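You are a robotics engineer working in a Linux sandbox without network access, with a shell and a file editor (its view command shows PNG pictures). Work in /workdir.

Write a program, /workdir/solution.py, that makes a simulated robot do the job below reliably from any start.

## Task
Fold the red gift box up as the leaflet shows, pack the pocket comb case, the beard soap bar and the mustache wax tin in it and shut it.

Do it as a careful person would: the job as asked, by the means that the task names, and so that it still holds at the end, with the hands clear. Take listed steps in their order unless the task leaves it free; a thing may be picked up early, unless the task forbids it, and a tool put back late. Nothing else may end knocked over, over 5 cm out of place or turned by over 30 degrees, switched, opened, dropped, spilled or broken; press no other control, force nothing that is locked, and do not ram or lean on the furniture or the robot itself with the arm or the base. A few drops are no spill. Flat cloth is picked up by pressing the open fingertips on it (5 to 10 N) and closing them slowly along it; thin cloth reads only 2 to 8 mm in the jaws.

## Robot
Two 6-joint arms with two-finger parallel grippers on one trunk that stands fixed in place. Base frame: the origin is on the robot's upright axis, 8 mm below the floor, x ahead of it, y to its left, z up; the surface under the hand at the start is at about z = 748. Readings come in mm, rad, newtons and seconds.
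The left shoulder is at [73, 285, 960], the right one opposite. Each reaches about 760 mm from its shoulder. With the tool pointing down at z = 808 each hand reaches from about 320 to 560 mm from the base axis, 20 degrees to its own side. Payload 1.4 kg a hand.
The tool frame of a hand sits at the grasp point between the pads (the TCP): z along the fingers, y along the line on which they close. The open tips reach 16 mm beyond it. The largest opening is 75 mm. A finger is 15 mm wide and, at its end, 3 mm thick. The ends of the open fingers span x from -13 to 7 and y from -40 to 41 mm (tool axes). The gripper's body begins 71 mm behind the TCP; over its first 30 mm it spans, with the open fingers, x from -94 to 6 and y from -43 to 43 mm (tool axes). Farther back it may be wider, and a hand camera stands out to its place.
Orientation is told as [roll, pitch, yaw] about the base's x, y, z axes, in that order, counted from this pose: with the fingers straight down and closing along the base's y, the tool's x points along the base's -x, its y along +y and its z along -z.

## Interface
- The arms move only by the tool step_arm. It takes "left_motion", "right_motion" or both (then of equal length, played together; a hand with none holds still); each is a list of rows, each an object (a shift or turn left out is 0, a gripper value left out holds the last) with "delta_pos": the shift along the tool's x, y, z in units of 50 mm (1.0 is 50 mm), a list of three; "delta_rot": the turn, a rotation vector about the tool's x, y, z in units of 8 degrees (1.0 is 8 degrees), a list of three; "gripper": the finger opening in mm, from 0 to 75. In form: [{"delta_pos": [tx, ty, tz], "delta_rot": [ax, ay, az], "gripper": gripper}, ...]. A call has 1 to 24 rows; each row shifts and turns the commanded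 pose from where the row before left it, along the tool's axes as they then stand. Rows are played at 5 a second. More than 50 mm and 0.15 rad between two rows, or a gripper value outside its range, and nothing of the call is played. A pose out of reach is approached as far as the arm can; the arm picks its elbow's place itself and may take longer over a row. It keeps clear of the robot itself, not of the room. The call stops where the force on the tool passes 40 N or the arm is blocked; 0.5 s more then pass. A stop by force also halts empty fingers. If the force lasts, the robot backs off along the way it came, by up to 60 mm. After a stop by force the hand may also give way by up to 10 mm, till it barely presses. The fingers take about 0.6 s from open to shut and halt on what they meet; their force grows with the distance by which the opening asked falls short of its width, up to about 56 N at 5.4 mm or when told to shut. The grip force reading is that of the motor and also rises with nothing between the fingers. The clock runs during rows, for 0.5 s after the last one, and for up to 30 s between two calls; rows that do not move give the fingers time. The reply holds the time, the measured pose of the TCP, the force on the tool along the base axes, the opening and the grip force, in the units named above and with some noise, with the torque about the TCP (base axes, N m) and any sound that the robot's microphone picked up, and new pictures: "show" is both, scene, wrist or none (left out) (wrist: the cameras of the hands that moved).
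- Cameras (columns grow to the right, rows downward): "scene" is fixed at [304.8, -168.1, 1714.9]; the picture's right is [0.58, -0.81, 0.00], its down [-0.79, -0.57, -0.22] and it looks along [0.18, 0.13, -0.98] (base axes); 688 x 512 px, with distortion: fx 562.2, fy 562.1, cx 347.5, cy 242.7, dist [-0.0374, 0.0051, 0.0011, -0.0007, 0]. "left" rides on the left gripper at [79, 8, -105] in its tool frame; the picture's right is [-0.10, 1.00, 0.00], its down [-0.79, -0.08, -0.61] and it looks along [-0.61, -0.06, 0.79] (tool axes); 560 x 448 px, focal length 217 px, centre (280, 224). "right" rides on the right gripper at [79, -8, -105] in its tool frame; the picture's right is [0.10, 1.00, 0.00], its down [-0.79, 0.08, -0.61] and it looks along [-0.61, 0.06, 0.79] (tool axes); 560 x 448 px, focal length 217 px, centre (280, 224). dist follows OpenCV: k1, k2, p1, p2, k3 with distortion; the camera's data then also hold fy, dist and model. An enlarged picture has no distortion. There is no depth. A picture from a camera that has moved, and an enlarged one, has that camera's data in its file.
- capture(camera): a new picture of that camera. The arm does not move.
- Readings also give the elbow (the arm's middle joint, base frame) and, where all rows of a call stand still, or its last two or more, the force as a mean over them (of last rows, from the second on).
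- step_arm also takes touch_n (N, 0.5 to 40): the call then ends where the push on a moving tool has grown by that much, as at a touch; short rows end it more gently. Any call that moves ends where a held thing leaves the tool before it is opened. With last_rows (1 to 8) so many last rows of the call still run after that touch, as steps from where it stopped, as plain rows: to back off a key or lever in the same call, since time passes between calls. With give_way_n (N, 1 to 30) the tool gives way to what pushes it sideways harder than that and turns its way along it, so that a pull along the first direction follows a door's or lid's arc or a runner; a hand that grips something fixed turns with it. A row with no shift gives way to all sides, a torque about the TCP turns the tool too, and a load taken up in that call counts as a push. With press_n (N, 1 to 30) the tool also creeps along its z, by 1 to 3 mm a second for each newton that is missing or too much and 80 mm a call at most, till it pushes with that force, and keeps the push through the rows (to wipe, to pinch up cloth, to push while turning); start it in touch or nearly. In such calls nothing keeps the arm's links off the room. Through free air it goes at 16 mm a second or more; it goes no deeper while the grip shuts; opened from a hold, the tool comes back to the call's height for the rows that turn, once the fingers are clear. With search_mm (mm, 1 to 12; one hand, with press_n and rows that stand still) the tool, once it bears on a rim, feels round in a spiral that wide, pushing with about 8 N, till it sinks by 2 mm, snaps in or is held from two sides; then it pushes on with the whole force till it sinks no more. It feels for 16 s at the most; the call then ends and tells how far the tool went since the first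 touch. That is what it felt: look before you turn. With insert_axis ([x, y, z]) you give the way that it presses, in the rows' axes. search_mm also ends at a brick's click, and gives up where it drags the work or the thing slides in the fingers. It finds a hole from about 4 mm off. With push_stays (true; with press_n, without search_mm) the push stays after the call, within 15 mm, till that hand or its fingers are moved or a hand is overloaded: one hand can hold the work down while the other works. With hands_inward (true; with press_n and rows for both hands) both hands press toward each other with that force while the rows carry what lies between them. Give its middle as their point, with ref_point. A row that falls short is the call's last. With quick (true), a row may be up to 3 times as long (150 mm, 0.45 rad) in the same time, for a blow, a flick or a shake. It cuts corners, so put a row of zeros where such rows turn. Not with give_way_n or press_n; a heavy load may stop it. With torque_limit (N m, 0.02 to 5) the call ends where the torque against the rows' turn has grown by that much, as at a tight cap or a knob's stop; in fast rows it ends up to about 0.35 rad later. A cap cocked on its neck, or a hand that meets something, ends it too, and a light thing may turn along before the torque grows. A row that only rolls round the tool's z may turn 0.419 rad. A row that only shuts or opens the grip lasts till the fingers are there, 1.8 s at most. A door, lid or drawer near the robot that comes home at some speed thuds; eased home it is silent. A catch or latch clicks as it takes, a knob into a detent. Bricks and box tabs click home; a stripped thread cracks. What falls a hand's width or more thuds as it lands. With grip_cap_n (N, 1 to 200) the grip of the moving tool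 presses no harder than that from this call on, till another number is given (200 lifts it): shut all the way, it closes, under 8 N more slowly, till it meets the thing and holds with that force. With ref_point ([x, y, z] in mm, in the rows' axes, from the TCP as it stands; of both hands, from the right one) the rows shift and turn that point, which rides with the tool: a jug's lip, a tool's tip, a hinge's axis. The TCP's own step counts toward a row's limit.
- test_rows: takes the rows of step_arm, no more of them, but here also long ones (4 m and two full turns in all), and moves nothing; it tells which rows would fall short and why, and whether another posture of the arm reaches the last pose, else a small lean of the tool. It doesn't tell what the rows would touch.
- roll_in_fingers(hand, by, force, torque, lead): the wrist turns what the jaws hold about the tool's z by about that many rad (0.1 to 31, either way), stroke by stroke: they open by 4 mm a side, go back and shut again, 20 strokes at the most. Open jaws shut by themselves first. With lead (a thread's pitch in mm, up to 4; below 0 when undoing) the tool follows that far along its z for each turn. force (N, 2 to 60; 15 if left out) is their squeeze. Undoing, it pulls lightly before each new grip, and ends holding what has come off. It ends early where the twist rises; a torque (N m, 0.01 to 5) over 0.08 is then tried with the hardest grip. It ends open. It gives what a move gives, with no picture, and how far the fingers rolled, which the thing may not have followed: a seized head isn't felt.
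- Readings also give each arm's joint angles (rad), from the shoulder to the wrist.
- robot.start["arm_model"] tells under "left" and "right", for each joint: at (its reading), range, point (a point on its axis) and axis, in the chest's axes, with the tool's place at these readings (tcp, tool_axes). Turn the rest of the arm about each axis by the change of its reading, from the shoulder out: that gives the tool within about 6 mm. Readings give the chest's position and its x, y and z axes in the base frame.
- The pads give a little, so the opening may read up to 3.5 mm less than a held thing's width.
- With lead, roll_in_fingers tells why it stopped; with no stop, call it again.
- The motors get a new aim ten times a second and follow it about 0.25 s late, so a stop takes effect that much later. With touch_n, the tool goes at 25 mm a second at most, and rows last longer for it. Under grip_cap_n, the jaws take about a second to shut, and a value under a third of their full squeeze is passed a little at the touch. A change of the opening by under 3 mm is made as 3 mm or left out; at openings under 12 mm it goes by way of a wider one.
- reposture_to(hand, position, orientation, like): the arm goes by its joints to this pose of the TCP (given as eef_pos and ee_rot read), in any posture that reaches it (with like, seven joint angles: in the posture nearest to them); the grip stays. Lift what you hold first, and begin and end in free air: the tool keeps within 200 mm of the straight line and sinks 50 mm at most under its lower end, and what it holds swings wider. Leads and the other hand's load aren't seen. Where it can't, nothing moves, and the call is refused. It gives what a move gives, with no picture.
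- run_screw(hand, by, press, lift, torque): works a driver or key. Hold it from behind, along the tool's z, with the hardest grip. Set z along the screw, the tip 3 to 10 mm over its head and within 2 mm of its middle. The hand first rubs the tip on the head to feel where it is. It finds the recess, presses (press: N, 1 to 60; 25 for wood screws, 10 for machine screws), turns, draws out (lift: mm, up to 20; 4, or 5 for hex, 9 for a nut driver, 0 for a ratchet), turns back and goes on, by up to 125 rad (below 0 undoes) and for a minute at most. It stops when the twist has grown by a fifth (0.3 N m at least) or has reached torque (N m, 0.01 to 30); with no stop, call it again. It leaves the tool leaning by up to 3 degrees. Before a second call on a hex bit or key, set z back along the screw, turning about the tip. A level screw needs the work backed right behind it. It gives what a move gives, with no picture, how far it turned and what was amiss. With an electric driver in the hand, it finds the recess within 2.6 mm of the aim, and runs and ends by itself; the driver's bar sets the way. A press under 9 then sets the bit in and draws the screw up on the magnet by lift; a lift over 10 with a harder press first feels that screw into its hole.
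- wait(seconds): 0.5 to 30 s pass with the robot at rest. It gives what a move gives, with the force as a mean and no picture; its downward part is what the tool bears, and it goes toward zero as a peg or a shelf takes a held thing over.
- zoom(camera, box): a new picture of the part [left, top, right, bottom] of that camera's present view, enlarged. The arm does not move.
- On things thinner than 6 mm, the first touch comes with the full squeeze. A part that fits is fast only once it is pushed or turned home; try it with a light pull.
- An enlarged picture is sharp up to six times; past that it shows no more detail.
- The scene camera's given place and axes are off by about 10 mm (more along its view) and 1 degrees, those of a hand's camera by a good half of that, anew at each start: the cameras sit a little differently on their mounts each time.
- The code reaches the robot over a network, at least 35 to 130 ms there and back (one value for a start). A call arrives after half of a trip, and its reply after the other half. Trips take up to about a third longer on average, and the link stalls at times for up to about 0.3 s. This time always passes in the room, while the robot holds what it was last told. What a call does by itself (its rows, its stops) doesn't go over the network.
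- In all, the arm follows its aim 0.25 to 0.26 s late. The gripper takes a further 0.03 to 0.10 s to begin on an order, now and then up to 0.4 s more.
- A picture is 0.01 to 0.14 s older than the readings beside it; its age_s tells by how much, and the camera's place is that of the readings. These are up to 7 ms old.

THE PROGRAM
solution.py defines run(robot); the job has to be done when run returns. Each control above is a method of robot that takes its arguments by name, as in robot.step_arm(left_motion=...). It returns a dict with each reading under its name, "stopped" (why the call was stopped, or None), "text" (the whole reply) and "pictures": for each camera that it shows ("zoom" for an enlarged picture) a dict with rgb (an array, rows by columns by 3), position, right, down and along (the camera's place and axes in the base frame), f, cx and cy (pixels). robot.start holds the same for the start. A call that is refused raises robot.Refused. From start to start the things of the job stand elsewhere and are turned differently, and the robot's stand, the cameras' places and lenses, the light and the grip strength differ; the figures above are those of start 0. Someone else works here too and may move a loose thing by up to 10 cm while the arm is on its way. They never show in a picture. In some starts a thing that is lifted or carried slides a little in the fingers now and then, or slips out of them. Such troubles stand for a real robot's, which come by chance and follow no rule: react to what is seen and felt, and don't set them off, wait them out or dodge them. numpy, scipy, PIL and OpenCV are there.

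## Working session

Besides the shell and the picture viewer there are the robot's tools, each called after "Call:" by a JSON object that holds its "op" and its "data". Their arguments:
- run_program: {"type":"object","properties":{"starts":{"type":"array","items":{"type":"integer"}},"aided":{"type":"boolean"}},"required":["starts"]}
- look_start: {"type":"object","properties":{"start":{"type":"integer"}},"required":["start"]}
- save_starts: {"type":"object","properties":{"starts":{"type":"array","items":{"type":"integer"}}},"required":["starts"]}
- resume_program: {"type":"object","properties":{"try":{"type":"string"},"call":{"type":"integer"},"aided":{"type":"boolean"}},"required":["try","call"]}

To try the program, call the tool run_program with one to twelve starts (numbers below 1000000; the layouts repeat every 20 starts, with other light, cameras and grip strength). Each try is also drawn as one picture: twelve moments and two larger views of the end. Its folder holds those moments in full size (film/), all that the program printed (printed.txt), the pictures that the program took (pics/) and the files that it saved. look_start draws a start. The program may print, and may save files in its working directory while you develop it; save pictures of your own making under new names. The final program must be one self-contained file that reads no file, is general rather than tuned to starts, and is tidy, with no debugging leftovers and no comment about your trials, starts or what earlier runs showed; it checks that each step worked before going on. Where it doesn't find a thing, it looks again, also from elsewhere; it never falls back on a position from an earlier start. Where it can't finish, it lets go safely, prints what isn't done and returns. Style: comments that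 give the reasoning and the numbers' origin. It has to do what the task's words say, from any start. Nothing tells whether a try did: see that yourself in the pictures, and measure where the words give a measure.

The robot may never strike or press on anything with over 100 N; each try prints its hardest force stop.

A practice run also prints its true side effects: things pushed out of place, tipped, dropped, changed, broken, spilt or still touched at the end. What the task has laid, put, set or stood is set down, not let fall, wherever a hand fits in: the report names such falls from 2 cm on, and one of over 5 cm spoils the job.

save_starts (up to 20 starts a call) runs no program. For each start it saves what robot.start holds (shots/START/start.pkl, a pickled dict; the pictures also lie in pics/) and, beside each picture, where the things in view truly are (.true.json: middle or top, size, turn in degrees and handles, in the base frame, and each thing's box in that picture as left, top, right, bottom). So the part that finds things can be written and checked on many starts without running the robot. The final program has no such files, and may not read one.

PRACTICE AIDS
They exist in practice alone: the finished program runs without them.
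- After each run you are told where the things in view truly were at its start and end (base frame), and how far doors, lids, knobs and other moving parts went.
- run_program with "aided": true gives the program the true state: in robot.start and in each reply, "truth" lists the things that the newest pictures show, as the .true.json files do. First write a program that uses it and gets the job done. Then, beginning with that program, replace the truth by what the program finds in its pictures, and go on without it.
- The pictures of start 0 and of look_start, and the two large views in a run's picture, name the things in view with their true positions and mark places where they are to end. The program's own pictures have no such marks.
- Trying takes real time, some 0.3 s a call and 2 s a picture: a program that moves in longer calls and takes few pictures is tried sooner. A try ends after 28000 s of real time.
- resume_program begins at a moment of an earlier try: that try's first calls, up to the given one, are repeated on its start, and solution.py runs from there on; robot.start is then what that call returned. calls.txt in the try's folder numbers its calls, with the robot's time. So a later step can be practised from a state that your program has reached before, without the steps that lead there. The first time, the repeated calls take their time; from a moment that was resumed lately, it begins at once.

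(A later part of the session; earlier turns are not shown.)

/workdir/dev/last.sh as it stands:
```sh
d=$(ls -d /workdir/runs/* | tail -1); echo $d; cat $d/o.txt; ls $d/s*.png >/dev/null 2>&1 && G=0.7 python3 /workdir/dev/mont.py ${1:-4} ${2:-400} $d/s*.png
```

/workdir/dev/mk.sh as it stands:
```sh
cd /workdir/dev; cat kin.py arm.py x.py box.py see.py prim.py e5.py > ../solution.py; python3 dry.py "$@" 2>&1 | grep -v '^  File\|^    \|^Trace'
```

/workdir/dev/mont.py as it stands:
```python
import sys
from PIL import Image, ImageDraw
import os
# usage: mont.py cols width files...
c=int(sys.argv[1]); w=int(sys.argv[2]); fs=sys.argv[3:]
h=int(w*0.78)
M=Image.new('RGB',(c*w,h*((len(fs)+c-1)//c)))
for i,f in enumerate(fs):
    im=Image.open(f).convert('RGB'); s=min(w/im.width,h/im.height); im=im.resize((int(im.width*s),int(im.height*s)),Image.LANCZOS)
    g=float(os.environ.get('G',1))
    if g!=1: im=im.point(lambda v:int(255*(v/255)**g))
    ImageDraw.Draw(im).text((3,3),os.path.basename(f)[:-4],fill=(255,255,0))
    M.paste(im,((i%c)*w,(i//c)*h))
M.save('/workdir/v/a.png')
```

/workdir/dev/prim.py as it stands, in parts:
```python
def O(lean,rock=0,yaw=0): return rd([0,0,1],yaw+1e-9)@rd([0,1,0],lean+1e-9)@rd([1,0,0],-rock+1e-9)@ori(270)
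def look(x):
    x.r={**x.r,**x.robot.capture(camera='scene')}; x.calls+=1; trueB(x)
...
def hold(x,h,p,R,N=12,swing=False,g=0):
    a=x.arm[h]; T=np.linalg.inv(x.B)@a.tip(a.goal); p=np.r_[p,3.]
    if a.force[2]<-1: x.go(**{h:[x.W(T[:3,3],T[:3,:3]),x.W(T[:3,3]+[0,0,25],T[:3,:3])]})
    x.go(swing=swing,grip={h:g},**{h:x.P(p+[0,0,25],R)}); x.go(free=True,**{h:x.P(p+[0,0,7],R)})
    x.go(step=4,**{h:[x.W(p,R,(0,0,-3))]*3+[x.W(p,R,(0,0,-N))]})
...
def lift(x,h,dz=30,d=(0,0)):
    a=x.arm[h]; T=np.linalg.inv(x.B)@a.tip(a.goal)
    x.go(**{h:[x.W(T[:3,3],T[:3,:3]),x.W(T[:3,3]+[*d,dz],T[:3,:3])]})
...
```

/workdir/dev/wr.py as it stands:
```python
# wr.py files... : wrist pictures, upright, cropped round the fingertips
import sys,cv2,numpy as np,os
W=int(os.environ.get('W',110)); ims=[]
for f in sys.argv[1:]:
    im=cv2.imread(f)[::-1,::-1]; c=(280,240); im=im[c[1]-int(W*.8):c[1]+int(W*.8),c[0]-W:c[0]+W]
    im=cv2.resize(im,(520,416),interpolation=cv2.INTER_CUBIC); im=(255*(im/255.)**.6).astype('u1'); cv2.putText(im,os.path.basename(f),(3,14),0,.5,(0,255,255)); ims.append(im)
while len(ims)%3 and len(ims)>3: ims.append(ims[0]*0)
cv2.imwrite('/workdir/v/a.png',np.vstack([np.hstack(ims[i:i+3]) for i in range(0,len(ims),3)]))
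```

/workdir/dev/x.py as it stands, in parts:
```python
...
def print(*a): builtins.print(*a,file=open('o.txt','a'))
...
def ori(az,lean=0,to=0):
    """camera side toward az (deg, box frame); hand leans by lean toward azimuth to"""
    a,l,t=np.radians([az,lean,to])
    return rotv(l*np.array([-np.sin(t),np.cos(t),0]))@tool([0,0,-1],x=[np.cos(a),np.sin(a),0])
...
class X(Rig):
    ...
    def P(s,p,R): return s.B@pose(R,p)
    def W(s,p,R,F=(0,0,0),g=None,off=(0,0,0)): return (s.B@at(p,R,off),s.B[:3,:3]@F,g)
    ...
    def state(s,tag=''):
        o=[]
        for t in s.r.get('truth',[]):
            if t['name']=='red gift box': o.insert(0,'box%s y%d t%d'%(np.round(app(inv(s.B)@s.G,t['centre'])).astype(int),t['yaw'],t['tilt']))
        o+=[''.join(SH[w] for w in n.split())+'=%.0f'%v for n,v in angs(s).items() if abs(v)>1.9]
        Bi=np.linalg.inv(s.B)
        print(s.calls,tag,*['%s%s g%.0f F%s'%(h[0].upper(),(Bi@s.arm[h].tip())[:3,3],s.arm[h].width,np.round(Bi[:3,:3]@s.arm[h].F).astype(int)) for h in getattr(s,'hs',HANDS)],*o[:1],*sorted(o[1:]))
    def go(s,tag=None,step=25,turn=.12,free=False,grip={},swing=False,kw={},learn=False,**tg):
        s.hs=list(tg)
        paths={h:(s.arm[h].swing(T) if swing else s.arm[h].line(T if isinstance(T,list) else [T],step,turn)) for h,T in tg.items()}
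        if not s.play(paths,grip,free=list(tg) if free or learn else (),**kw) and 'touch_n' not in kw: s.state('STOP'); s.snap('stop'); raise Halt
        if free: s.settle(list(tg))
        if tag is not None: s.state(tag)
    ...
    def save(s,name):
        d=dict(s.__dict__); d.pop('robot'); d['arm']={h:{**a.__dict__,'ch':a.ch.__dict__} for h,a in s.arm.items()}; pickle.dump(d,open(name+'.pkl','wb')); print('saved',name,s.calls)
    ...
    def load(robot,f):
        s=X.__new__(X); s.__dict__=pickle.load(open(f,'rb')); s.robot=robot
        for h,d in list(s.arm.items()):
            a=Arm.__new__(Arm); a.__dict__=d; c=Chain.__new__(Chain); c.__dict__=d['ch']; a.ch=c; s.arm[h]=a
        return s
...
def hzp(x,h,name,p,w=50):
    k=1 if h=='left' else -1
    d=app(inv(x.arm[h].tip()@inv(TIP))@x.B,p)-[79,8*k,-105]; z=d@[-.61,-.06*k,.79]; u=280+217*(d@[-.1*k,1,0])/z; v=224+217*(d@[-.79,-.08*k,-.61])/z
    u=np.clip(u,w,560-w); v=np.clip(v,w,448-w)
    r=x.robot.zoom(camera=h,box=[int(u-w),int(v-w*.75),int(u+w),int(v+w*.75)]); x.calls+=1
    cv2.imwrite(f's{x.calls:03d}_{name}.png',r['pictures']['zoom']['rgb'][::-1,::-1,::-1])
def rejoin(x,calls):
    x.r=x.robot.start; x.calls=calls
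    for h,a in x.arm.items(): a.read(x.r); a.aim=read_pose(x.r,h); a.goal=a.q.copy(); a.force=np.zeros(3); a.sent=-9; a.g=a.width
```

Call:
{"op": "resume_program", "data": {"try": "061_start2", "call": 238, "aided": true}}

```text
start 2: the program crashed; ended at 439 s after 10 calls; force stops 1, the hardest at 40 N; side effects: gift box is still touched; picture: runs/064_start2/film.png
truly, at the start (base frame, mm): red gift box middle [294.0, -11.0, 740.0], turned -96.0 degrees; pocket comb case middle [451.0, -274.0, 747.0], turned 103.0 degrees; red gift box inside top [298.0, -12.0, 741.0], turned -96.0 degrees; beard soap bar middle [376.0, -442.0, 749.0], turned -41.0 degrees; mustache wax tin middle [416.0, 338.0, 748.0], turned 178.0 degrees; red gift box front wall middle [210.0, -2.0, 740.0], turned to 0.0 degrees (shut 90.0, open 0.0); red gift box left outer wall middle [306.0, 106.0, 740.0], turned to -0.0 degrees (shut 90.0, open 0.0); red gift box left front ear middle [223.0, 107.0, 740.0], turned to -0.0 degrees (shut 90.0, open 0.0); red gift box left wall top middle [310.0, 137.0, 740.0], turned to 0.0 degrees (shut 90.0, open 0.0); red gift box right wall top middle [279.0, -159.0, 740.0], turned to 0.0 degrees (shut 90.0, open 0.0); red gift box right inner wall middle [276.0, -190.0, 740.0], turned to 0.0 degrees (shut 90.0, open 0.0); red gift box back wall middle [379.0, -20.0, 740.0], turned to -0.0 degrees (shut 90.0, open 0.0); red gift box right outer wall middle [282.0, -128.0, 740.0], turned to -0.0 degrees (shut 90.0, open 0.0); red gift box left back ear middle [389.0, 90.0, 740.0], turned to 0.0 degrees (shut 90.0, open 0.0); red gift box left inner wall middle [313.0, 167.0, 740.0], turned to 0.0 degrees (shut 90.0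, open 0.0); red gift box right back ear middle [366.0, -130.0, 740.0], turned to 0.0 degrees (shut 90.0, open 0.0)
truly, at the end (base frame, mm): red gift box middle [389.0, 0.0, 740.0], turned -89.0 degrees; pocket comb case middle [451.0, -274.0, 747.0], turned 103.0 degrees; red gift box inside top [393.0, 0.0, 741.0], turned -89.0 degrees; beard soap bar middle [376.0, -442.0, 749.0], turned -41.0 degrees; mustache wax tin middle [416.0, 338.0, 748.0], turned 178.0 degrees; red gift box right wall top middle [390.0, -86.0, 799.0], turned to 73.0 degrees (shut 90.0, open 0.0); red gift box front wall middle [332.0, -1.0, 769.0], turned to 87.4 degrees (shut 90.0, open 0.0); red gift box right inner wall middle [390.0, -83.0, 771.0], turned to 105.7 degrees (shut 90.0, open 0.0); red gift box right front ear middle [358.0, -87.0, 769.0], turned to 89.5 degrees (shut 90.0, open 0.0); red gift box right outer wall middle [390.0, -88.0, 770.0], turned to 89.7 degrees (shut 90.0, open 0.0); red gift box back wall middle [447.0, 1.0, 769.0], turned to 86.8 degrees (shut 90.0, open 0.0); red gift box left outer wall middle [387.0, 118.0, 741.0], turned to 0.4 degrees (shut 90.0, open 0.0); red gift box right back ear middle [423.0, -86.0, 769.0], turned to 89.5 degrees (shut 90.0, open 0.0); red gift box right lid wing middle [453.0, -101.0, 855.0], turned to -2.3 degrees (shut 90.0, open 0.0); red gift box left front ear middle [324.0, 109.0, 767.0], turned to -14.7 degrees (shut 90.0, open 0.0); red gift box left back ear middle [455.0, 109.0, 767.0], turned to -24.6 degrees (shut 90.0, open 0.0)
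truly, parts that move: red gift box front wall turns from 90 (shut) to 0 (open) degrees: 0 at the start, 0 to 87.4 on the way, 87.4 at the end; red gift box left outer wall turns from 90 (shut) to 0 (open) degrees: -0 at the start, -0 to 0.5 on the way, 0.4 at the end; red gift box left front ear turns from 90 (shut) to 0 (open) degrees: -0 at the start, -14.8 to -0 on the way, -14.7 at the end; red gift box left wall top turns from 90 (shut) to 0 (open) degrees: 0 at the start, 0 to 0 on the way, 0 at the end; red gift box right wall top turns from 90 (shut) to 0 (open) degrees: 0 at the start, 0 to 74.6 on the way, 73 at the end; red gift box right inner wall turns from 90 (shut) to 0 (open) degrees: 0 at the start, 0 to 105.8 on the way, 105.7 at the end; red gift box back wall turns from 90 (shut) to 0 (open) degrees: -0 at the start, -0 to 86.8 on the way, 86.8 at the end; red gift box right outer wall turns from 90 (shut) to 0 (open) degrees: -0 at the start, -0 to 89.7 on the way, 89.7 at the end
Traceback (most recent call last):
  File "solution.py", line 591, in run
    R=ori(320,10,290); x.go(right=[P([86,-15,85],R),P([86,-15,68],R)],free=True,grip=dict(right=0))
                       ~~~~^^^^^^^^^^^^^^^^^^^^^^^^^^^^^^^^^^^^^^^^^^^^^^^^^^^^^^^^^^^^^^^^^^^^^^^^
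  File "solution.py", line 189, in go
    if not s.play(paths,grip,free=list(tg) if free or learn else (),**kw) and 'touch_n' not in kw: s.state('STOP'); s.snap('stop'); raise Halt
                                                                                                                                    ^^^^^^^^^^
<run_path>.Halt
```

```bash
cd /workdir; sh dev/last.sh 2 560 | sed 's/box.*Lfe=-15//' | cut -c1-250
```

```text
/workdir/runs/064_start2
241 o R[89.4 -2.2 19.5] g16 F[0 0 0]  Rbe=90 Rfe=90 Riw=106 Rlg=-2 Row=90 Rwt=73 bw=87 fw=87
242 in R[90.4 -3.1 18.8] g17 F[-3  0  2]  Rbe=90 Rfe=90 Riw=106 Rlg=-2 Row=90 Rwt=73 bw=87 fw=87
243 in R[91.9 -5.2 17.2] g17 F[-4  1  4]  Rbe=90 Rfe=90 Riw=106 Rlg=-2 Row=90 Rwt=73 bw=87 fw=87
244 in R[88.4 -3.4 18.2] g16 F[0 0 1]  Rbe=90 Rfe=90 Riw=106 Rlg=-2 Row=90 Rwt=73 bw=87 fw=87
245 off R[82.6 -1.6 17.8] g16 F[ 1 -1  0]  Rbe=90 Rfe=90 Riw=106 Rlg=-2 Row=90 Rwt=73 bw=87 fw=87
  !! 247 ['right hand out of reach, approached as far as the arm can: row 7 (row 7: the arm would meet the other arm; short by 2.0 mm and 0.105 rad)']
247 STOP R[ 83.4 -13.1  80.9] g0 F[1 0 1]  Rbe=90 Rfe=90 Riw=106 Rlg=-2 Row=90 Rwt=73 bw=87 fw=87
```

```bash
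cd /workdir/dev; cat > fine.py <<'E'
import pickle,sys,glob
d=sorted(glob.glob('/workdir/runs/*'))[-1] if sys.argv[1]=='-' else glob.glob('/workdir/runs/'+sys.argv[1]+'*')[0]
f=open(d+'/jl.pkl','rb')
while True:
    try: c,j,t=pickle.load(f)
    except EOFError: break
    A={a['name'][13:]:a.get('now') for a in t}; print(c,[A.get(n) for n in sys.argv[2:]],end=' ; ')
E
python3 fine.py - "right outer wall" "right wall top" "right inner wall"
cat > e5.py <<'E'
def run(robot):
    x=X.load(robot,'/workdir/runs/056_start2/b.pkl'); P=x.P; W=x.W; S=dict(show='both'); x.ang.update({'right outer':90,'right top':80,'right inner':100,'back':87})
    rejoin(x,247); lift(x,'left',90,(-20,0)); lift(x,'left',20,(-150,0)); look(x)
    R=ori(340,10,300); x.go(right=[P([86,-15,85],R),P([86,-15,68],R)],free=True,grip=dict(right=0))
    for N in (4,10,20): x.go('N%d'%N,step=3,kw=S,right=[W([86,-15,62],R,(0,0,-N))]*3)
    lift(x,'right',30); x.state(); x.save('a')
E
cat kin.py arm.py x.py box.py see.py prim.py e5.py > ../solution.py
```

```text
239 [89.7, 74.6, 105.7] ; 241 [89.7, 73.1, 105.6] ; 242 [89.7, 73.1, 105.6] ; 243 [89.7, 73.1, 105.6] ; 244 [89.7, 73.0, 105.7] ; 245 [89.7, 73.0, 105.7] ; 246 [89.7, 73.0, 105.7] ; 247 [89.7, 73.0, 105.7] ; 
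```

Call:
{"op": "resume_program", "data": {"try": "064_start2", "call": 247, "aided": true}}

```text
start 2: the program crashed; ended at 440 s after 2 calls; force stops 1, the hardest at 40 N; side effects: gift box is still touched; picture: runs/065_start2/film.png
truly, at the start (base frame, mm): red gift box middle [294.0, -11.0, 740.0], turned -96.0 degrees; pocket comb case middle [451.0, -274.0, 747.0], turned 103.0 degrees; red gift box inside top [298.0, -12.0, 741.0], turned -96.0 degrees; beard soap bar middle [376.0, -442.0, 749.0], turned -41.0 degrees; mustache wax tin middle [416.0, 338.0, 748.0], turned 178.0 degrees; red gift box front wall middle [210.0, -2.0, 740.0], turned to 0.0 degrees (shut 90.0, open 0.0); red gift box left outer wall middle [306.0, 106.0, 740.0], turned to -0.0 degrees (shut 90.0, open 0.0); red gift box left front ear middle [223.0, 107.0, 740.0], turned to -0.0 degrees (shut 90.0, open 0.0); red gift box left wall top middle [310.0, 137.0, 740.0], turned to 0.0 degrees (shut 90.0, open 0.0); red gift box right wall top middle [279.0, -159.0, 740.0], turned to 0.0 degrees (shut 90.0, open 0.0); red gift box right inner wall middle [276.0, -190.0, 740.0], turned to 0.0 degrees (shut 90.0, open 0.0); red gift box back wall middle [379.0, -20.0, 740.0], turned to -0.0 degrees (shut 90.0, open 0.0); red gift box right outer wall middle [282.0, -128.0, 740.0], turned to -0.0 degrees (shut 90.0, open 0.0); red gift box left back ear middle [389.0, 90.0, 740.0], turned to 0.0 degrees (shut 90.0, open 0.0); red gift box left inner wall middle [313.0, 167.0, 740.0], turned to 0.0 degrees (shut 90.0, open 0.0); red gift box right back ear middle [366.0, -130.0, 740.0], turned to 0.0 degrees (shut 90.0, open 0.0)
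truly, at the end (base frame, mm): red gift box middle [389.0, 0.0, 740.0], turned -89.0 degrees; pocket comb case middle [451.0, -274.0, 747.0], turned 103.0 degrees; red gift box inside top [393.0, 0.0, 741.0], turned -89.0 degrees; beard soap bar middle [376.0, -442.0, 749.0], turned -41.0 degrees; mustache wax tin middle [416.0, 338.0, 748.0], turned 178.0 degrees; red gift box right wall top middle [390.0, -86.0, 799.0], turned to 73.0 degrees (shut 90.0, open 0.0); red gift box front wall middle [332.0, -1.0, 769.0], turned to 87.4 degrees (shut 90.0, open 0.0); red gift box right inner wall middle [390.0, -83.0, 771.0], turned to 105.7 degrees (shut 90.0, open 0.0); red gift box right front ear middle [358.0, -87.0, 769.0], turned to 89.5 degrees (shut 90.0, open 0.0); red gift box right outer wall middle [390.0, -88.0, 770.0], turned to 89.7 degrees (shut 90.0, open 0.0); red gift box back wall middle [447.0, 1.0, 769.0], turned to 86.8 degrees (shut 90.0, open 0.0); red gift box left outer wall middle [387.0, 118.0, 741.0], turned to 0.4 degrees (shut 90.0, open 0.0); red gift box right back ear middle [423.0, -86.0, 769.0], turned to 89.5 degrees (shut 90.0, open 0.0); red gift box right lid wing middle [453.0, -101.0, 855.0], turned to -2.3 degrees (shut 90.0, open 0.0); red gift box left front ear middle [324.0, 109.0, 767.0], turned to -14.7 degrees (shut 90.0, open 0.0); red gift box left back ear middle [455.0, 109.0, 767.0], turned to -24.6 degrees (shut 90.0, open 0.0)
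truly, parts that move: red gift box front wall turns from 90 (shut) to 0 (open) degrees: 0 at the start, 0 to 87.4 on the way, 87.4 at the end; red gift box left outer wall turns from 90 (shut) to 0 (open) degrees: -0 at the start, -0 to 0.5 on the way, 0.4 at the end; red gift box left front ear turns from 90 (shut) to 0 (open) degrees: -0 at the start, -14.8 to -0 on the way, -14.7 at the end; red gift box left wall top turns from 90 (shut) to 0 (open) degrees: 0 at the start, 0 to 0 on the way, 0 at the end; red gift box right wall top turns from 90 (shut) to 0 (open) degrees: 0 at the start, 0 to 74.6 on the way, 73 at the end; red gift box right inner wall turns from 90 (shut) to 0 (open) degrees: 0 at the start, 0 to 105.8 on the way, 105.7 at the end; red gift box back wall turns from 90 (shut) to 0 (open) degrees: -0 at the start, -0 to 86.8 on the way, 86.8 at the end; red gift box right outer wall turns from 90 (shut) to 0 (open) degrees: -0 at the start, -0 to 89.7 on the way, 89.7 at the end
Traceback (most recent call last):
  File "solution.py", line 583, in run
    rejoin(x,247); lift(x,'left',90,(-20,0)); lift(x,'left',20,(-150,0)); look(x)
                   ~~~~^^^^^^^^^^^^^^^^^^^^^
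  File "solution.py", line 452, in lift
    x.go(**{h:[x.W(T[:3,3],T[:3,:3]),x.W(T[:3,3]+[*d,dz],T[:3,:3])]})
    ~~~~^^^^^^^^^^^^^^^^^^^^^^^^^^^^^^^^^^^^^^^^^^^^^^^^^^^^^^^^^^^^^
  File "solution.py", line 189, in go
    if not s.play(paths,grip,free=list(tg) if free or learn else (),**kw) and 'touch_n' not in kw: s.state('STOP'); s.snap('stop'); raise Halt
                                                                                                                                    ^^^^^^^^^^
<run_path>.Halt
```

```bash
cd /workdir; sh dev/last.sh 2 560 | sed 's/box.*Lfe=-15//' | cut -c1-250; python3 dev/fine.py - "right outer wall" "right wall top" "right inner wall"
```

```text
/workdir/runs/065_start2
  !! 248 ['left hand out of reach, approached as far as the arm can: row 2 (row 2: the arm would meet the other arm; short by 32.0 mm and 0.017 rad)']
248 STOP L[-31.7 -11.4   1.4] g0 F[-1  0 16]  Rbe=90 Rfe=90 Riw=106 Rlg=-2 Row=90 Rwt=73 bw=87 fw=87
248 [89.7, 73.0, 105.7] ; 
```

```bash
cd /workdir/dev; cat > e5.py <<'E'
def run(robot):
    x=X.load(robot,'/workdir/runs/056_start2/b.pkl'); P=x.P; W=x.W; S=dict(show='both'); x.ang.update({'right outer':90,'right top':80,'right inner':100,'back':87})
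    rejoin(x,247); lift(x,'right',10,(60,0)); lift(x,'left',90,(-20,0)); lift(x,'left',20,(-150,0)); look(x)
    R=ori(340,10,300); x.go(right=[P([86,-15,85],R),P([86,-15,68],R)],free=True,grip=dict(right=0))
    for N in (4,10,20): x.go('N%d'%N,step=3,kw=S,right=[W([86,-15,62],R,(0,0,-N))]*3)
    lift(x,'right',30); x.state(); x.save('a')
E
cat kin.py arm.py x.py box.py see.py prim.py e5.py > ../solution.py
```

```text
(no output)
```

Call:
{"op": "resume_program", "data": {"try": "064_start2", "call": 247, "aided": true}}

```text
start 2: the program ran to its end; ended at 454 s after 10 calls; force stops 0; side effects: none; picture: runs/066_start2/film.png
truly, at the start (base frame, mm): red gift box middle [294.0, -11.0, 740.0], turned -96.0 degrees; pocket comb case middle [451.0, -274.0, 747.0], turned 103.0 degrees; red gift box inside top [298.0, -12.0, 741.0], turned -96.0 degrees; beard soap bar middle [376.0, -442.0, 749.0], turned -41.0 degrees; mustache wax tin middle [416.0, 338.0, 748.0], turned 178.0 degrees; red gift box front wall middle [210.0, -2.0, 740.0], turned to 0.0 degrees (shut 90.0, open 0.0); red gift box left outer wall middle [306.0, 106.0, 740.0], turned to -0.0 degrees (shut 90.0, open 0.0); red gift box left front ear middle [223.0, 107.0, 740.0], turned to -0.0 degrees (shut 90.0, open 0.0); red gift box left wall top middle [310.0, 137.0, 740.0], turned to 0.0 degrees (shut 90.0, open 0.0); red gift box right wall top middle [279.0, -159.0, 740.0], turned to 0.0 degrees (shut 90.0, open 0.0); red gift box right inner wall middle [276.0, -190.0, 740.0], turned to 0.0 degrees (shut 90.0, open 0.0); red gift box back wall middle [379.0, -20.0, 740.0], turned to -0.0 degrees (shut 90.0, open 0.0); red gift box right outer wall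 middle [282.0, -128.0, 740.0], turned to -0.0 degrees (shut 90.0, open 0.0); red gift box left back ear middle [389.0, 90.0, 740.0], turned to 0.0 degrees (shut 90.0, open 0.0); red gift box left inner wall middle [313.0, 167.0, 740.0], turned to 0.0 degrees (shut 90.0, open 0.0); red gift box right back ear middle [366.0, -130.0, 740.0], turned to 0.0 degrees (shut 90.0, open 0.0)
truly, at the end (base frame, mm): red gift box middle [379.0, 10.0, 740.0], turned -89.0 degrees; pocket comb case middle [451.0, -274.0, 747.0], turned 103.0 degrees; red gift box inside top [383.0, 10.0, 741.0], turned -89.0 degrees; beard soap bar middle [376.0, -442.0, 749.0], turned -41.0 degrees; mustache wax tin middle [416.0, 338.0, 748.0], turned 178.0 degrees; red gift box right wall top middle [380.0, -76.0, 799.0], turned to 73.4 degrees (shut 90.0, open 0.0); red gift box right inner wall middle [380.0, -73.0, 771.0], turned to 105.1 degrees (shut 90.0, open 0.0); red gift box right outer wall middle [380.0, -78.0, 770.0], turned to 89.6 degrees (shut 90.0, open 0.0); red gift box right front ear middle [347.0, -76.0, 769.0], turned to 89.5 degrees (shut 90.0, open 0.0); red gift box right lid wing middle [443.0, -91.0, 855.0], turned to -2.2 degrees (shut 90.0, open 0.0); red gift box right back ear middle [413.0, -75.0, 769.0], turned to 89.5 degrees (shut 90.0, open 0.0); red gift box lid middle [440.0, 11.0, 853.0], turned to 0.6 degrees (shut 90.0, open 0.0); red gift box front wall middle [321.0, 10.0, 769.0], turned to 87.4 degrees (shut 90.0, open 0.0); red gift box left inner wall middle [376.0, 190.0, 740.0], turned to 0.2 degrees (shut 90.0, open 0.0); red gift box left wall top middle [377.0, 159.0, 740.0], turned to -0.2 degrees (shut 90.0, open 0.0); red gift box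 back wall middle [436.0, 11.0, 769.0], turned to 86.8 degrees (shut 90.0, open 0.0)
truly, parts that move: red gift box front wall turns from 90 (shut) to 0 (open) degrees: 0 at the start, 0 to 87.4 on the way, 87.4 at the end; red gift box left outer wall turns from 90 (shut) to 0 (open) degrees: -0 at the start, -0 to 0.4 on the way, 0.1 at the end; red gift box left front ear turns from 90 (shut) to 0 (open) degrees: -0 at the start, -14.7 to -0 on the way, -14.7 at the end; red gift box left wall top turns from 90 (shut) to 0 (open) degrees: 0 at the start, -0.2 to 0 on the way, -0.2 at the end; red gift box right wall top turns from 90 (shut) to 0 (open) degrees: 0 at the start, 0 to 74.1 on the way, 73.4 at the end; red gift box right inner wall turns from 90 (shut) to 0 (open) degrees: 0 at the start, 0 to 105.7 on the way, 105.1 at the end; red gift box back wall turns from 90 (shut) to 0 (open) degrees: -0 at the start, -0 to 86.8 on the way, 86.8 at the end; red gift box right outer wall turns from 90 (shut) to 0 (open) degrees: -0 at the start, -0 to 89.7 on the way, 89.6 at the end
```

```bash
cd /workdir; sh dev/last.sh 2 560 | sed 's/box.*Lfe=-15//' | cut -c1-250; python3 dev/fine.py - "right outer wall" "right wall top" "right inner wall"
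```

```text
/workdir/runs/066_start2
254 N4 R[ 86.9 -18.6  60.5] g0 F[0 0 5] box[0 0 1] y-89 t0 Rbe=90 Rfe=90 Riw=105 Rlg=-2 Row=90 Rwt=74 bw=87 fw=87
255 N10 R[ 87.  -19.6  59.3] g0 F[ 1  0 11] box[0 0 1] y-89 t0 Rbe=90 Rfe=90 Riw=105 Rlg=-2 Row=90 Rwt=74 bw=87 fw=87
256 N20 R[ 86.6 -20.7  57.2] g0 F[ 0  1 19] box[0 0 1] y-89 t0 Rbe=90 Rfe=90 Riw=104 Rlg=-2 Row=90 Rwt=74 bw=87 fw=87
257  R[ 87.2 -16.5  91.1] g0 F[-1  1 -1] box[0 0 1] y-89 t0 Rbe=90 Rfe=90 Riw=105 Rlg=-2 Row=90 Rwt=73 bw=87 fw=87
saved a 257
248 [89.7, 73.0, 105.7] ; 249 [89.7, 73.1, 105.6] ; 250 [89.7, 73.1, 105.6] ; 252 [89.7, 73.1, 105.6] ; 253 [89.7, 73.1, 105.6] ; 254 [89.6, 73.5, 105.2] ; 255 [89.6, 73.7, 105.0] ; 256 [89.6, 74.1, 104.5] ; 257 [89.6, 73.4, 105.1] ; 
```

```bash
cd /workdir/dev; cat > e5.py <<'E'
def run(robot):
    x=X.load(robot,'/workdir/runs/066_start2/a.pkl'); P=x.P; W=x.W; S=dict(show='both'); look(x)
    R=ori(262,8,270); x.go('r',right=[P([90,0,95],R),P([86,5,66],R)],grip=dict(right=60),free=True); hzp(x,'right','a',(83,30,3),25); hzp(x,'right','a',(83,-25,3),25)
    lift(x,'right',40,(120,0))
    R=ori(270,20,250); x.go('l',left=[P([-207,10,80],R),P([-207,0,12],R)],grip=dict(left=60),free=True); hzp(x,'left','b',(-207,-30,1),25)
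    R=ori(190,25,190); x.go('l2',left=[P([-150,0,90],R),P([-75,0,90],R),P([-75,10,12],R)],free=True); hzp(x,'left','c',(-84,-30,1),28)
    lift(x,'left',80); x.save('a')
E
sh mk.sh
```

```text
r rows 14 joint (45, 'r4') gap (132.3, 2, 3) body 113 low 120 tip 64 r2:lid=0 r8:tuck=0 r6:right wing=1
l rows 18 joint (40, 'l6') gap (268.9, 6, 3) body 64 low 67 tip 6
l2 rows 20 joint (44, 'l3') gap (167.7, 6, 2) body 75 low 61 tip 9 l1:back=5 l2:lid=0 l12:tuck=0 l5:left front ear=9 l1:left back ear=6 l0:left outer=8 l2:left wing=0
```

```bash
cd /workdir/dev; cat > e5.py <<'E'
def run(robot):
    x=X.load(robot,'/workdir/runs/066_start2/a.pkl'); P=x.P; W=x.W; S=dict(show='both'); look(x)
    R=ori(265,25,265); x.go('r',right=[P([90,-10,95],R),P([82,-5,80],R)],grip=dict(right=60),free=True); hzp(x,'right','a',(83,30,3),22)
    lift(x,'right',40,(150,0))
    R=ori(270,20,250); x.go('l',left=[P([-207,10,80],R),P([-207,0,12],R)],grip=dict(left=60),free=True); hzp(x,'left','b',(-207,-30,1),25)
    R=ori(175,25,195); x.go('l2',left=[P([-150,-8,90],R),P([-70,-8,90],R),P([-70,-8,12],R)],free=True,grip=dict(left=0)); hzp(x,'left','c',(-84,-30,1),28)
    x.go('l3',left=[P([50,-8,15],R)],free=True); hzp(x,'left','d',(83,30,2),22)
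    lift(x,'left',80); x.save('a')
E
sh mk.sh
```

```text
r rows 12 joint (53, 'r4') gap (135.3, 2, 3) body 72 low 129 tip 77
l rows 18 joint (40, 'l6') gap (291.1, 6, 3) body 64 low 67 tip 6
l2 rows 22 joint (44, 'l3') gap (188.1, 6, 3) body 70 low 58 tip 9
l3 rows 5 joint (57, 'l3') gap (78.8, 12, 3) body 96 low 60 tip 10
```

Call:
{"op": "resume_program", "data": {"try": "066_start2", "call": 257, "aided": true}}

```text
start 2: the program crashed; ended at 474 s after 15 calls; force stops 1, the hardest at 40 N; side effects: none; picture: runs/067_start2/film.png
truly, at the start (base frame, mm): red gift box middle [294.0, -11.0, 740.0], turned -96.0 degrees; pocket comb case middle [451.0, -274.0, 747.0], turned 103.0 degrees; red gift box inside top [298.0, -12.0, 741.0], turned -96.0 degrees; beard soap bar middle [376.0, -442.0, 749.0], turned -41.0 degrees; mustache wax tin middle [416.0, 338.0, 748.0], turned 178.0 degrees; red gift box front wall middle [210.0, -2.0, 740.0], turned to 0.0 degrees (shut 90.0, open 0.0); red gift box left outer wall middle [306.0, 106.0, 740.0], turned to -0.0 degrees (shut 90.0, open 0.0); red gift box left front ear middle [223.0, 107.0, 740.0], turned to -0.0 degrees (shut 90.0, open 0.0); red gift box left wall top middle [310.0, 137.0, 740.0], turned to 0.0 degrees (shut 90.0, open 0.0); red gift box right wall top middle [279.0, -159.0, 740.0], turned to 0.0 degrees (shut 90.0, open 0.0); red gift box right inner wall middle [276.0, -190.0, 740.0], turned to 0.0 degrees (shut 90.0, open 0.0); red gift box back wall middle [379.0, -20.0, 740.0], turned to -0.0 degrees (shut 90.0, open 0.0); red gift box right outer wall middle [282.0, -128.0, 740.0], turned to -0.0 degrees (shut 90.0, open 0.0); red gift box left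 back ear middle [389.0, 90.0, 740.0], turned to 0.0 degrees (shut 90.0, open 0.0); red gift box left inner wall middle [313.0, 167.0, 740.0], turned to 0.0 degrees (shut 90.0, open 0.0); red gift box right back ear middle [366.0, -130.0, 740.0], turned to 0.0 degrees (shut 90.0, open 0.0)
truly, at the end (base frame, mm): red gift box middle [374.0, 0.0, 740.0], turned -85.0 degrees; pocket comb case middle [451.0, -274.0, 747.0], turned 103.0 degrees; red gift box inside top [378.0, 1.0, 741.0], turned -85.0 degrees; beard soap bar middle [376.0, -442.0, 749.0], turned -41.0 degrees; mustache wax tin middle [416.0, 338.0, 748.0], turned 178.0 degrees; red gift box left front ear middle [301.0, 105.0, 767.0], turned to -14.7 degrees (shut 90.0, open 0.0); red gift box left outer wall middle [364.0, 118.0, 740.0], turned to 0.0 degrees (shut 90.0, open 0.0); red gift box left wall top middle [362.0, 149.0, 740.0], turned to 0.6 degrees (shut 90.0, open 0.0); red gift box left inner wall middle [359.0, 179.0, 741.0], turned to 0.4 degrees (shut 90.0, open 0.0); red gift box left back ear middle [433.0, 114.0, 767.0], turned to -24.6 degrees (shut 90.0, open 0.0); red gift box front wall middle [315.0, -4.0, 769.0], turned to 85.2 degrees (shut 90.0, open 0.0); red gift box left lid wing middle [428.0, 107.0, 855.0], turned to 0.1 degrees (shut 90.0, open 0.0); red gift box back wall middle [431.0, 5.0, 769.0], turned to 86.6 degrees (shut 90.0, open 0.0); red gift box right lid wing middle [445.0, -96.0, 855.0], turned to -2.2 degrees (shut 90.0, open 0.0); red gift box right wall top middle [380.0, -86.0, 799.0], turned to 73.3 degrees (shut 90.0, open 0.0); red gift box right outer wall middle [381.0, -88.0, 770.0], turned to 89.6 degrees (shut 90.0, open 0.0)
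truly, parts that move: red gift box front wall turns from 90 (shut) to 0 (open) degrees: 0 at the start, 0 to 87.4 on the way, 85.2 at the end; red gift box left outer wall turns from 90 (shut) to 0 (open) degrees: -0 at the start, -0 to 0.4 on the way, 0 at the end; red gift box left front ear turns from 90 (shut) to 0 (open) degrees: -0 at the start, -14.7 to -0 on the way, -14.7 at the end; red gift box left wall top turns from 90 (shut) to 0 (open) degrees: 0 at the start, -0.2 to 0.6 on the way, 0.6 at the end; red gift box right wall top turns from 90 (shut) to 0 (open) degrees: 0 at the start, 0 to 74.1 on the way, 73.3 at the end; red gift box right inner wall turns from 90 (shut) to 0 (open) degrees: 0 at the start, 0 to 105.7 on the way, 105.1 at the end; red gift box back wall turns from 90 (shut) to 0 (open) degrees: -0 at the start, -0 to 86.8 on the way, 86.6 at the end; red gift box right outer wall turns from 90 (shut) to 0 (open) degrees: -0 at the start, -0 to 89.7 on the way, 89.6 at the end
Traceback (most recent call last):
  File "solution.py", line 586, in run
    R=ori(175,25,195); x.go('l2',left=[P([-150,-8,90],R),P([-70,-8,90],R),P([-70,-8,12],R)],free=True,grip=dict(left=0)); hzp(x,'left','c',(-84,-30,1),28)
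                       ~~~~^^^^^^^^^^^^^^^^^^^^^^^^^^^^^^^^^^^^^^^^^^^^^^^^^^^^^^^^^^^^^^^^^^^^^^^^^^^^^^^^^^^^^^^^^^^^^
  File "solution.py", line 189, in go
    if not s.play(paths,grip,free=list(tg) if free or learn else (),**kw) and 'touch_n' not in kw: s.state('STOP'); s.snap('stop'); raise Halt
                                                                                                                                    ^^^^^^^^^^
<run_path>.Halt
```

```bash
cd /workdir; sh dev/last.sh 2 640 | cut -c1-250
```

```text
/workdir/runs/067_start2
262 r R[81.1 -5.5 80.4] g60 F[-1  2  0] box[0 0 1] y-89 t0 Rbe=90 Rfe=90 Riw=105 Rlg=-2 Row=90 Rwt=73 bw=87 fw=87
269 l L[-221.   -32.4    7.9] g60 F[ 1  1 -1] box[10  3  1] y-89 t0 Lbe=-25 Lfe=-15 Rbe=90 Rfe=90 Riw=105 Rlg=-2 Row=90 Rwt=73 bw=87 fw=87
  !! 271 ['stopped in row 22 (left hand): the force on the tool passed its limit at 40 N (the readings are from after the stop); the commanded pose is now the measured one']
271 STOP L[-86.4 -49.    5.4] g0 F[0 0 0] box[10 -5  1] y-85 t0 Lbe=-25 Lfe=-15 Rfe=90 Rlg=-2 Row=90 Rwt=73 bw=87 fw=85
```

View /workdir/v/a.png

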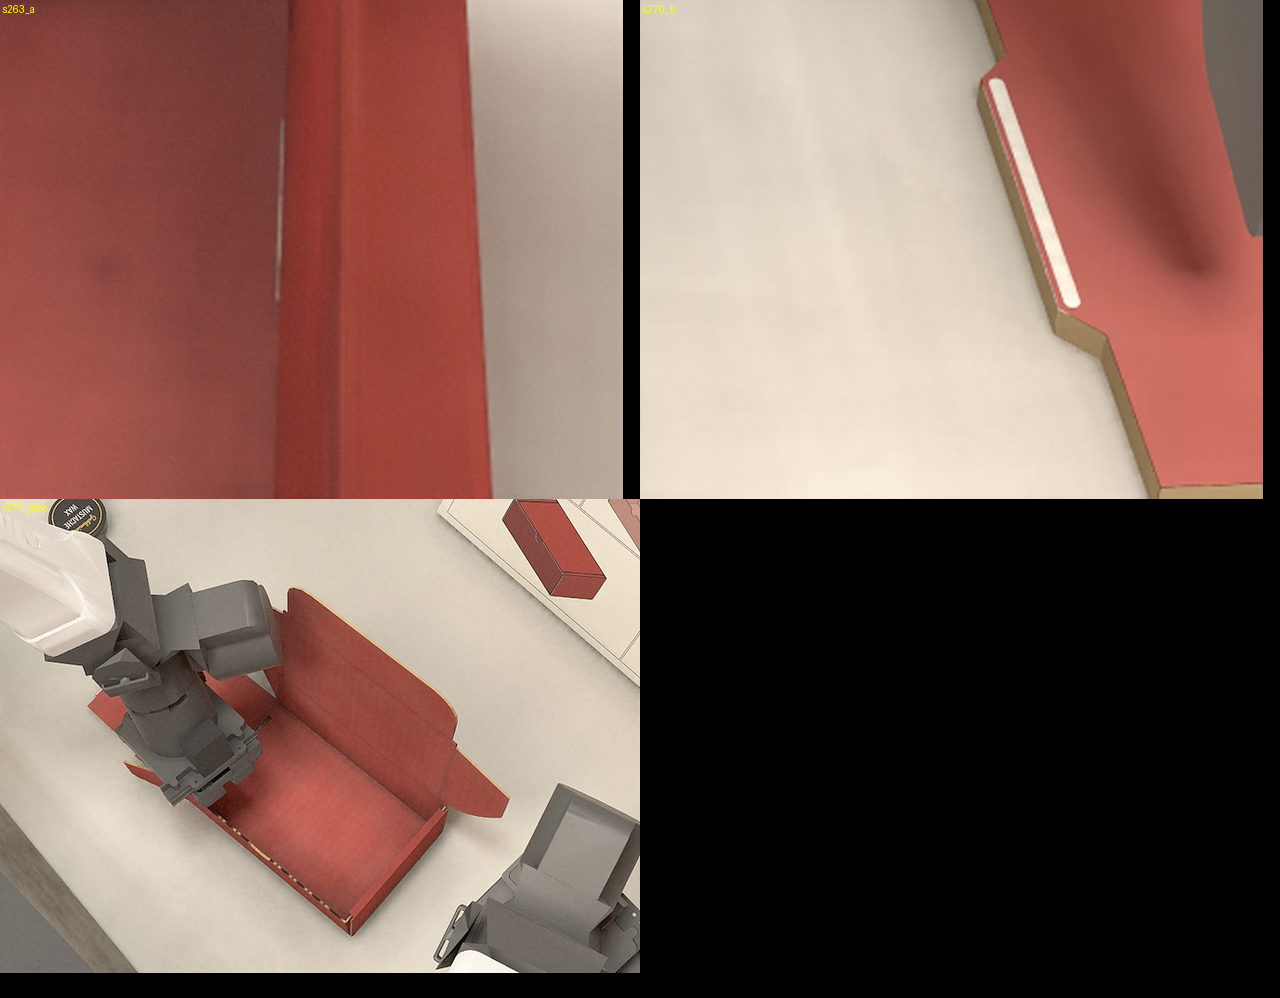

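```bash
cd /workdir; ls runs/064_start2/pics/*right.png runs/061_start2/pics/*right.png | tail -12; W=60 python3 dev/wr.py $(ls runs/061_start2/pics/*right.png | tail -1) $(ls runs/064_start2/pics/*right.png | tail -3 | head -2)
```

```text
runs/061_start2/pics/286_right.png
runs/061_start2/pics/287_right.png
runs/061_start2/pics/288_right.png
runs/061_start2/pics/289_right.png
runs/061_start2/pics/290_right.png
runs/061_start2/pics/291_right.png
runs/061_start2/pics/292_right.png
runs/061_start2/pics/293_right.png
runs/064_start2/pics/295_right.png
runs/064_start2/pics/299_right.png
runs/064_start2/pics/300_right.png
runs/064_start2/pics/301_right.png
```

View /workdir/v/a.png

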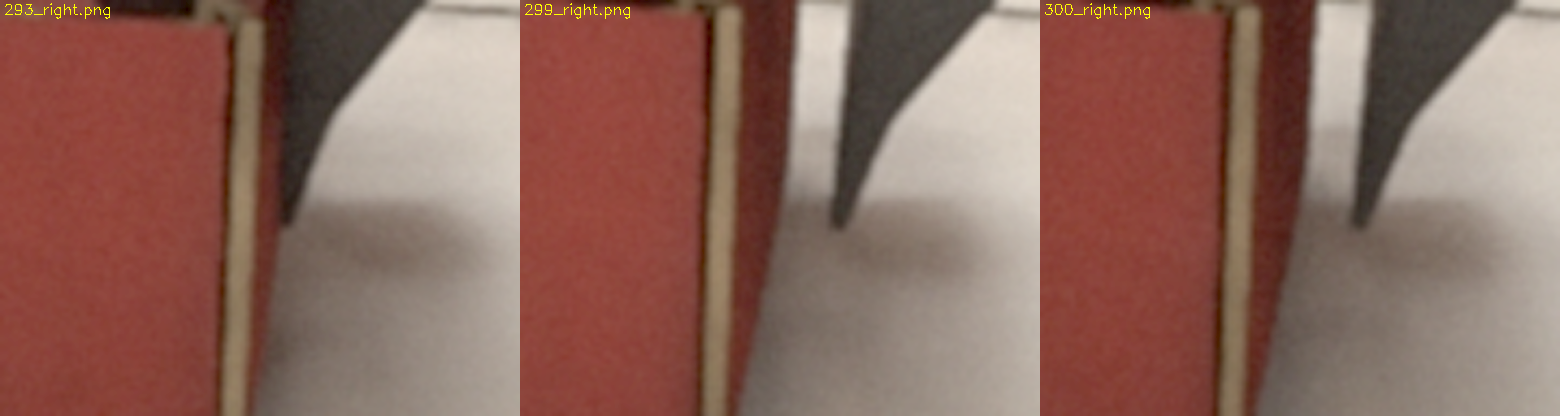

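```bash
cd /workdir/dev; cat > e5.py <<'E'
def run(robot):
    x=X.load(robot,'/workdir/runs/056_start2/b.pkl'); P=x.P; W=x.W; S=dict(show='both'); x.ang.update({'right outer':90,'right top':80,'right inner':100,'back':87})
    R=O(0,-33)
    if hasattr(robot,'wait'): rejoin(x,238)
    else: x.go(right=P([85,-2,20],R),grip=dict(right=6))
    lift(x,'left',15); x.go(left=P([-60,-7,18],ori(171,32,190))); hold(x,'left',(-60,-7),ori(171,32,190),14); look(x)
    x.go('c3',right=[W([86,-2,20],R,g=0)]*5,kw=dict(grip_cap_n=2,**S))
    for F in (-3,-6): x.go('c3',right=[W([86,-2,20+F/3],R,(0,0,F/2),g=0)]*5,kw=S)
    R=O(-6,-33)
    die=lambda u,z,F: W([u,-2,z],R,(F[0],0,F[1]),20,(0,10,0))
    x.go('o',right=[die(82,16,(1,0))]*4)
    for F in ((3,0),(3,-2),(6,-4),(9,-6),(0,0)): x.go('in',step=3,kw=S,right=[die(83,16,F)]*3)
    x.go('off',right=[die(77,20,(0,0))]*3)
E
sh mk.sh | grep WARN
```

```text
(no output)
```

Call:
{"op": "resume_program", "data": {"try": "061_start2", "call": 238, "aided": true}}

```text
start 2: the program ran to its end; ended at 451 s after 20 calls; force stops 1, the hardest at 40 N; side effects: gift box is still touched; picture: runs/068_start2/film.png
truly, at the start (base frame, mm): red gift box middle [294.0, -11.0, 740.0], turned -96.0 degrees; pocket comb case middle [451.0, -274.0, 747.0], turned 103.0 degrees; red gift box inside top [298.0, -12.0, 741.0], turned -96.0 degrees; beard soap bar middle [376.0, -442.0, 749.0], turned -41.0 degrees; mustache wax tin middle [416.0, 338.0, 748.0], turned 178.0 degrees; red gift box front wall middle [210.0, -2.0, 740.0], turned to 0.0 degrees (shut 90.0, open 0.0); red gift box left outer wall middle [306.0, 106.0, 740.0], turned to -0.0 degrees (shut 90.0, open 0.0); red gift box left front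 ear middle [223.0, 107.0, 740.0], turned to -0.0 degrees (shut 90.0, open 0.0); red gift box left wall top middle [310.0, 137.0, 740.0], turned to 0.0 degrees (shut 90.0, open 0.0); red gift box right wall top middle [279.0, -159.0, 740.0], turned to 0.0 degrees (shut 90.0, open 0.0); red gift box right inner wall middle [276.0, -190.0, 740.0], turned to 0.0 degrees (shut 90.0, open 0.0); red gift box back wall middle [379.0, -20.0, 740.0], turned to -0.0 degrees (shut 90.0, open 0.0); red gift box right outer wall middle [282.0, -128.0, 740.0], turned to -0.0 degrees (shut 90.0, open 0.0); red gift box left back ear middle [389.0, 90.0, 740.0], turned to 0.0 degrees (shut 90.0, open 0.0); red gift box left inner wall middle [313.0, 167.0, 740.0], turned to 0.0 degrees (shut 90.0, open 0.0); red gift box right back ear middle [366.0, -130.0, 740.0], turned to 0.0 degrees (shut 90.0, open 0.0)
truly, at the end (base frame, mm): red gift box middle [389.0, 0.0, 740.0], turned -89.0 degrees; pocket comb case middle [451.0, -274.0, 747.0], turned 103.0 degrees; red gift box inside top [393.0, 0.0, 741.0], turned -89.0 degrees; beard soap bar middle [376.0, -442.0, 749.0], turned -41.0 degrees; mustache wax tin middle [416.0, 338.0, 748.0], turned 178.0 degrees; red gift box right inner wall middle [390.0, -83.0, 770.0], turned to 93.4 degrees (shut 90.0, open 0.0); red gift box right outer wall middle [390.0, -89.0, 770.0], turned to 89.5 degrees (shut 90.0, open 0.0); red gift box right front ear middle [358.0, -87.0, 769.0], turned to 89.5 degrees (shut 90.0, open 0.0); red gift box right wall top middle [390.0, -86.0, 799.0], turned to 85.8 degrees (shut 90.0, open 0.0); red gift box right back ear middle [423.0, -86.0, 769.0], turned to 89.5 degrees (shut 90.0, open 0.0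); red gift box left outer wall middle [388.0, 117.0, 741.0], turned to 0.4 degrees (shut 90.0, open 0.0); red gift box left front ear middle [324.0, 109.0, 767.0], turned to -14.7 degrees (shut 90.0, open 0.0); red gift box left wall top middle [387.0, 149.0, 741.0], turned to -0.2 degrees (shut 90.0, open 0.0); red gift box front wall middle [332.0, -1.0, 769.0], turned to 87.4 degrees (shut 90.0, open 0.0); red gift box left back ear middle [456.0, 109.0, 767.0], turned to -24.6 degrees (shut 90.0, open 0.0); red gift box back wall middle [447.0, 1.0, 769.0], turned to 86.8 degrees (shut 90.0, open 0.0)
truly, parts that move: red gift box front wall turns from 90 (shut) to 0 (open) degrees: 0 at the start, 0 to 87.4 on the way, 87.4 at the end; red gift box left outer wall turns from 90 (shut) to 0 (open) degrees: -0 at the start, -0 to 0.5 on the way, 0.4 at the end; red gift box left front ear turns from 90 (shut) to 0 (open) degrees: -0 at the start, -14.8 to -0 on the way, -14.7 at the end; red gift box left wall top turns from 90 (shut) to 0 (open) degrees: 0 at the start, -0.2 to 0 on the way, -0.2 at the end; red gift box right wall top turns from 90 (shut) to 0 (open) degrees: 0 at the start, 0 to 86 on the way, 85.8 at the end; red gift box right inner wall turns from 90 (shut) to 0 (open) degrees: 0 at the start, 0 to 105.8 on the way, 93.4 at the end; red gift box back wall turns from 90 (shut) to 0 (open) degrees: -0 at the start, -0 to 86.8 on the way, 86.8 at the end; red gift box right outer wall turns from 90 (shut) to 0 (open) degrees: -0 at the start, -0 to 89.7 on the way, 89.5 at the end
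```

```bash
cd /workdir; sh dev/last.sh 2 560 | sed 's/box.*Lfe=-15//' | cut -c1-250; python3 dev/fine.py - "right outer wall" "right wall top" "right inner wall"
```

```text
/workdir/runs/068_start2
249 c3 R[84.8 -2.6 20.3] g6 F[ 1 -1  2]  Rbe=90 Rfe=90 Riw=104 Row=90 Rwt=76 bw=87 fw=87
250 c3 R[84.9 -2.7 19.7] g6 F[ 2 -2  4]  Rbe=90 Rfe=90 Riw=103 Row=90 Rwt=77 bw=87 fw=87
251 c3 R[85.1 -3.2 19.2] g6 F[ 2 -1  6]  Rbe=90 Rfe=90 Riw=100 Row=90 Rwt=80 bw=87 fw=87
252 o R[91.7 -7.8 12.5] g20 F[ 0 -1  0]  Rbe=90 Rfe=90 Riw=97 Row=90 Rwt=83 bw=87 fw=87
253 in R[93.4 -7.9 12.6] g20 F[-2  1  0]  Rbe=90 Rfe=90 Riw=97 Row=90 Rwt=83 bw=87 fw=87
254 in R[92.5 -8.5 11.3] g20 F[-2  0  2]  Rbe=90 Rfe=90 Riw=97 Row=90 Rwt=84 bw=87 fw=87
255 in R[ 94.8 -10.7  10.1] g20 F[-5  1  1]  Rbe=90 Rfe=90 Riw=96 Row=90 Rwt=84 bw=87 fw=87
256 in R[ 95.7 -11.9   8.3] g21 F[-8  1  4]  Rbe=90 Rfe=90 Riw=94 Row=90 Rwt=86 bw=87 fw=87
257 in R[90.2 -6.2 12.4] g20 F[ 1 -1  0]  Rbe=90 Rfe=90 Riw=93 Row=90 Rwt=86 bw=87 fw=87
258 off R[85.1 -2.2 17.9] g20 F[ 1  0 -1]  Rbe=90 Rfe=90 Riw=93 Row=90 Rwt=86 bw=87 fw=87
239 [89.7, 74.9, 105.4] ; 240 [89.7, 75.0, 105.2] ; 241 [89.7, 75.0, 105.2] ; 242 [89.7, 75.0, 105.2] ; 243 [89.7, 75.0, 105.2] ; 244 [89.7, 75.0, 105.2] ; 245 [89.7, 75.1, 105.2] ; 246 [89.7, 75.1, 105.2] ; 247 [89.7, 75.2, 105.1] ; 249 [89.7, 76.3, 104.0] ; 250 [89.7, 77.4, 102.9] ; 251 [89.7, 80.4, 99.9] ; 252 [89.6, 83.3, 96.7] ; 253 [89.6, 83.4, 97.0] ; 254 [89.6, 83.5, 96.9] ; 255 [89.6, 83.9, 96.5] ; 256 [89.6, 86.0, 94.4] ; 257 [89.5, 85.8, 93.4] ; 258 [89.5, 85.8, 93.4] ; 
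```

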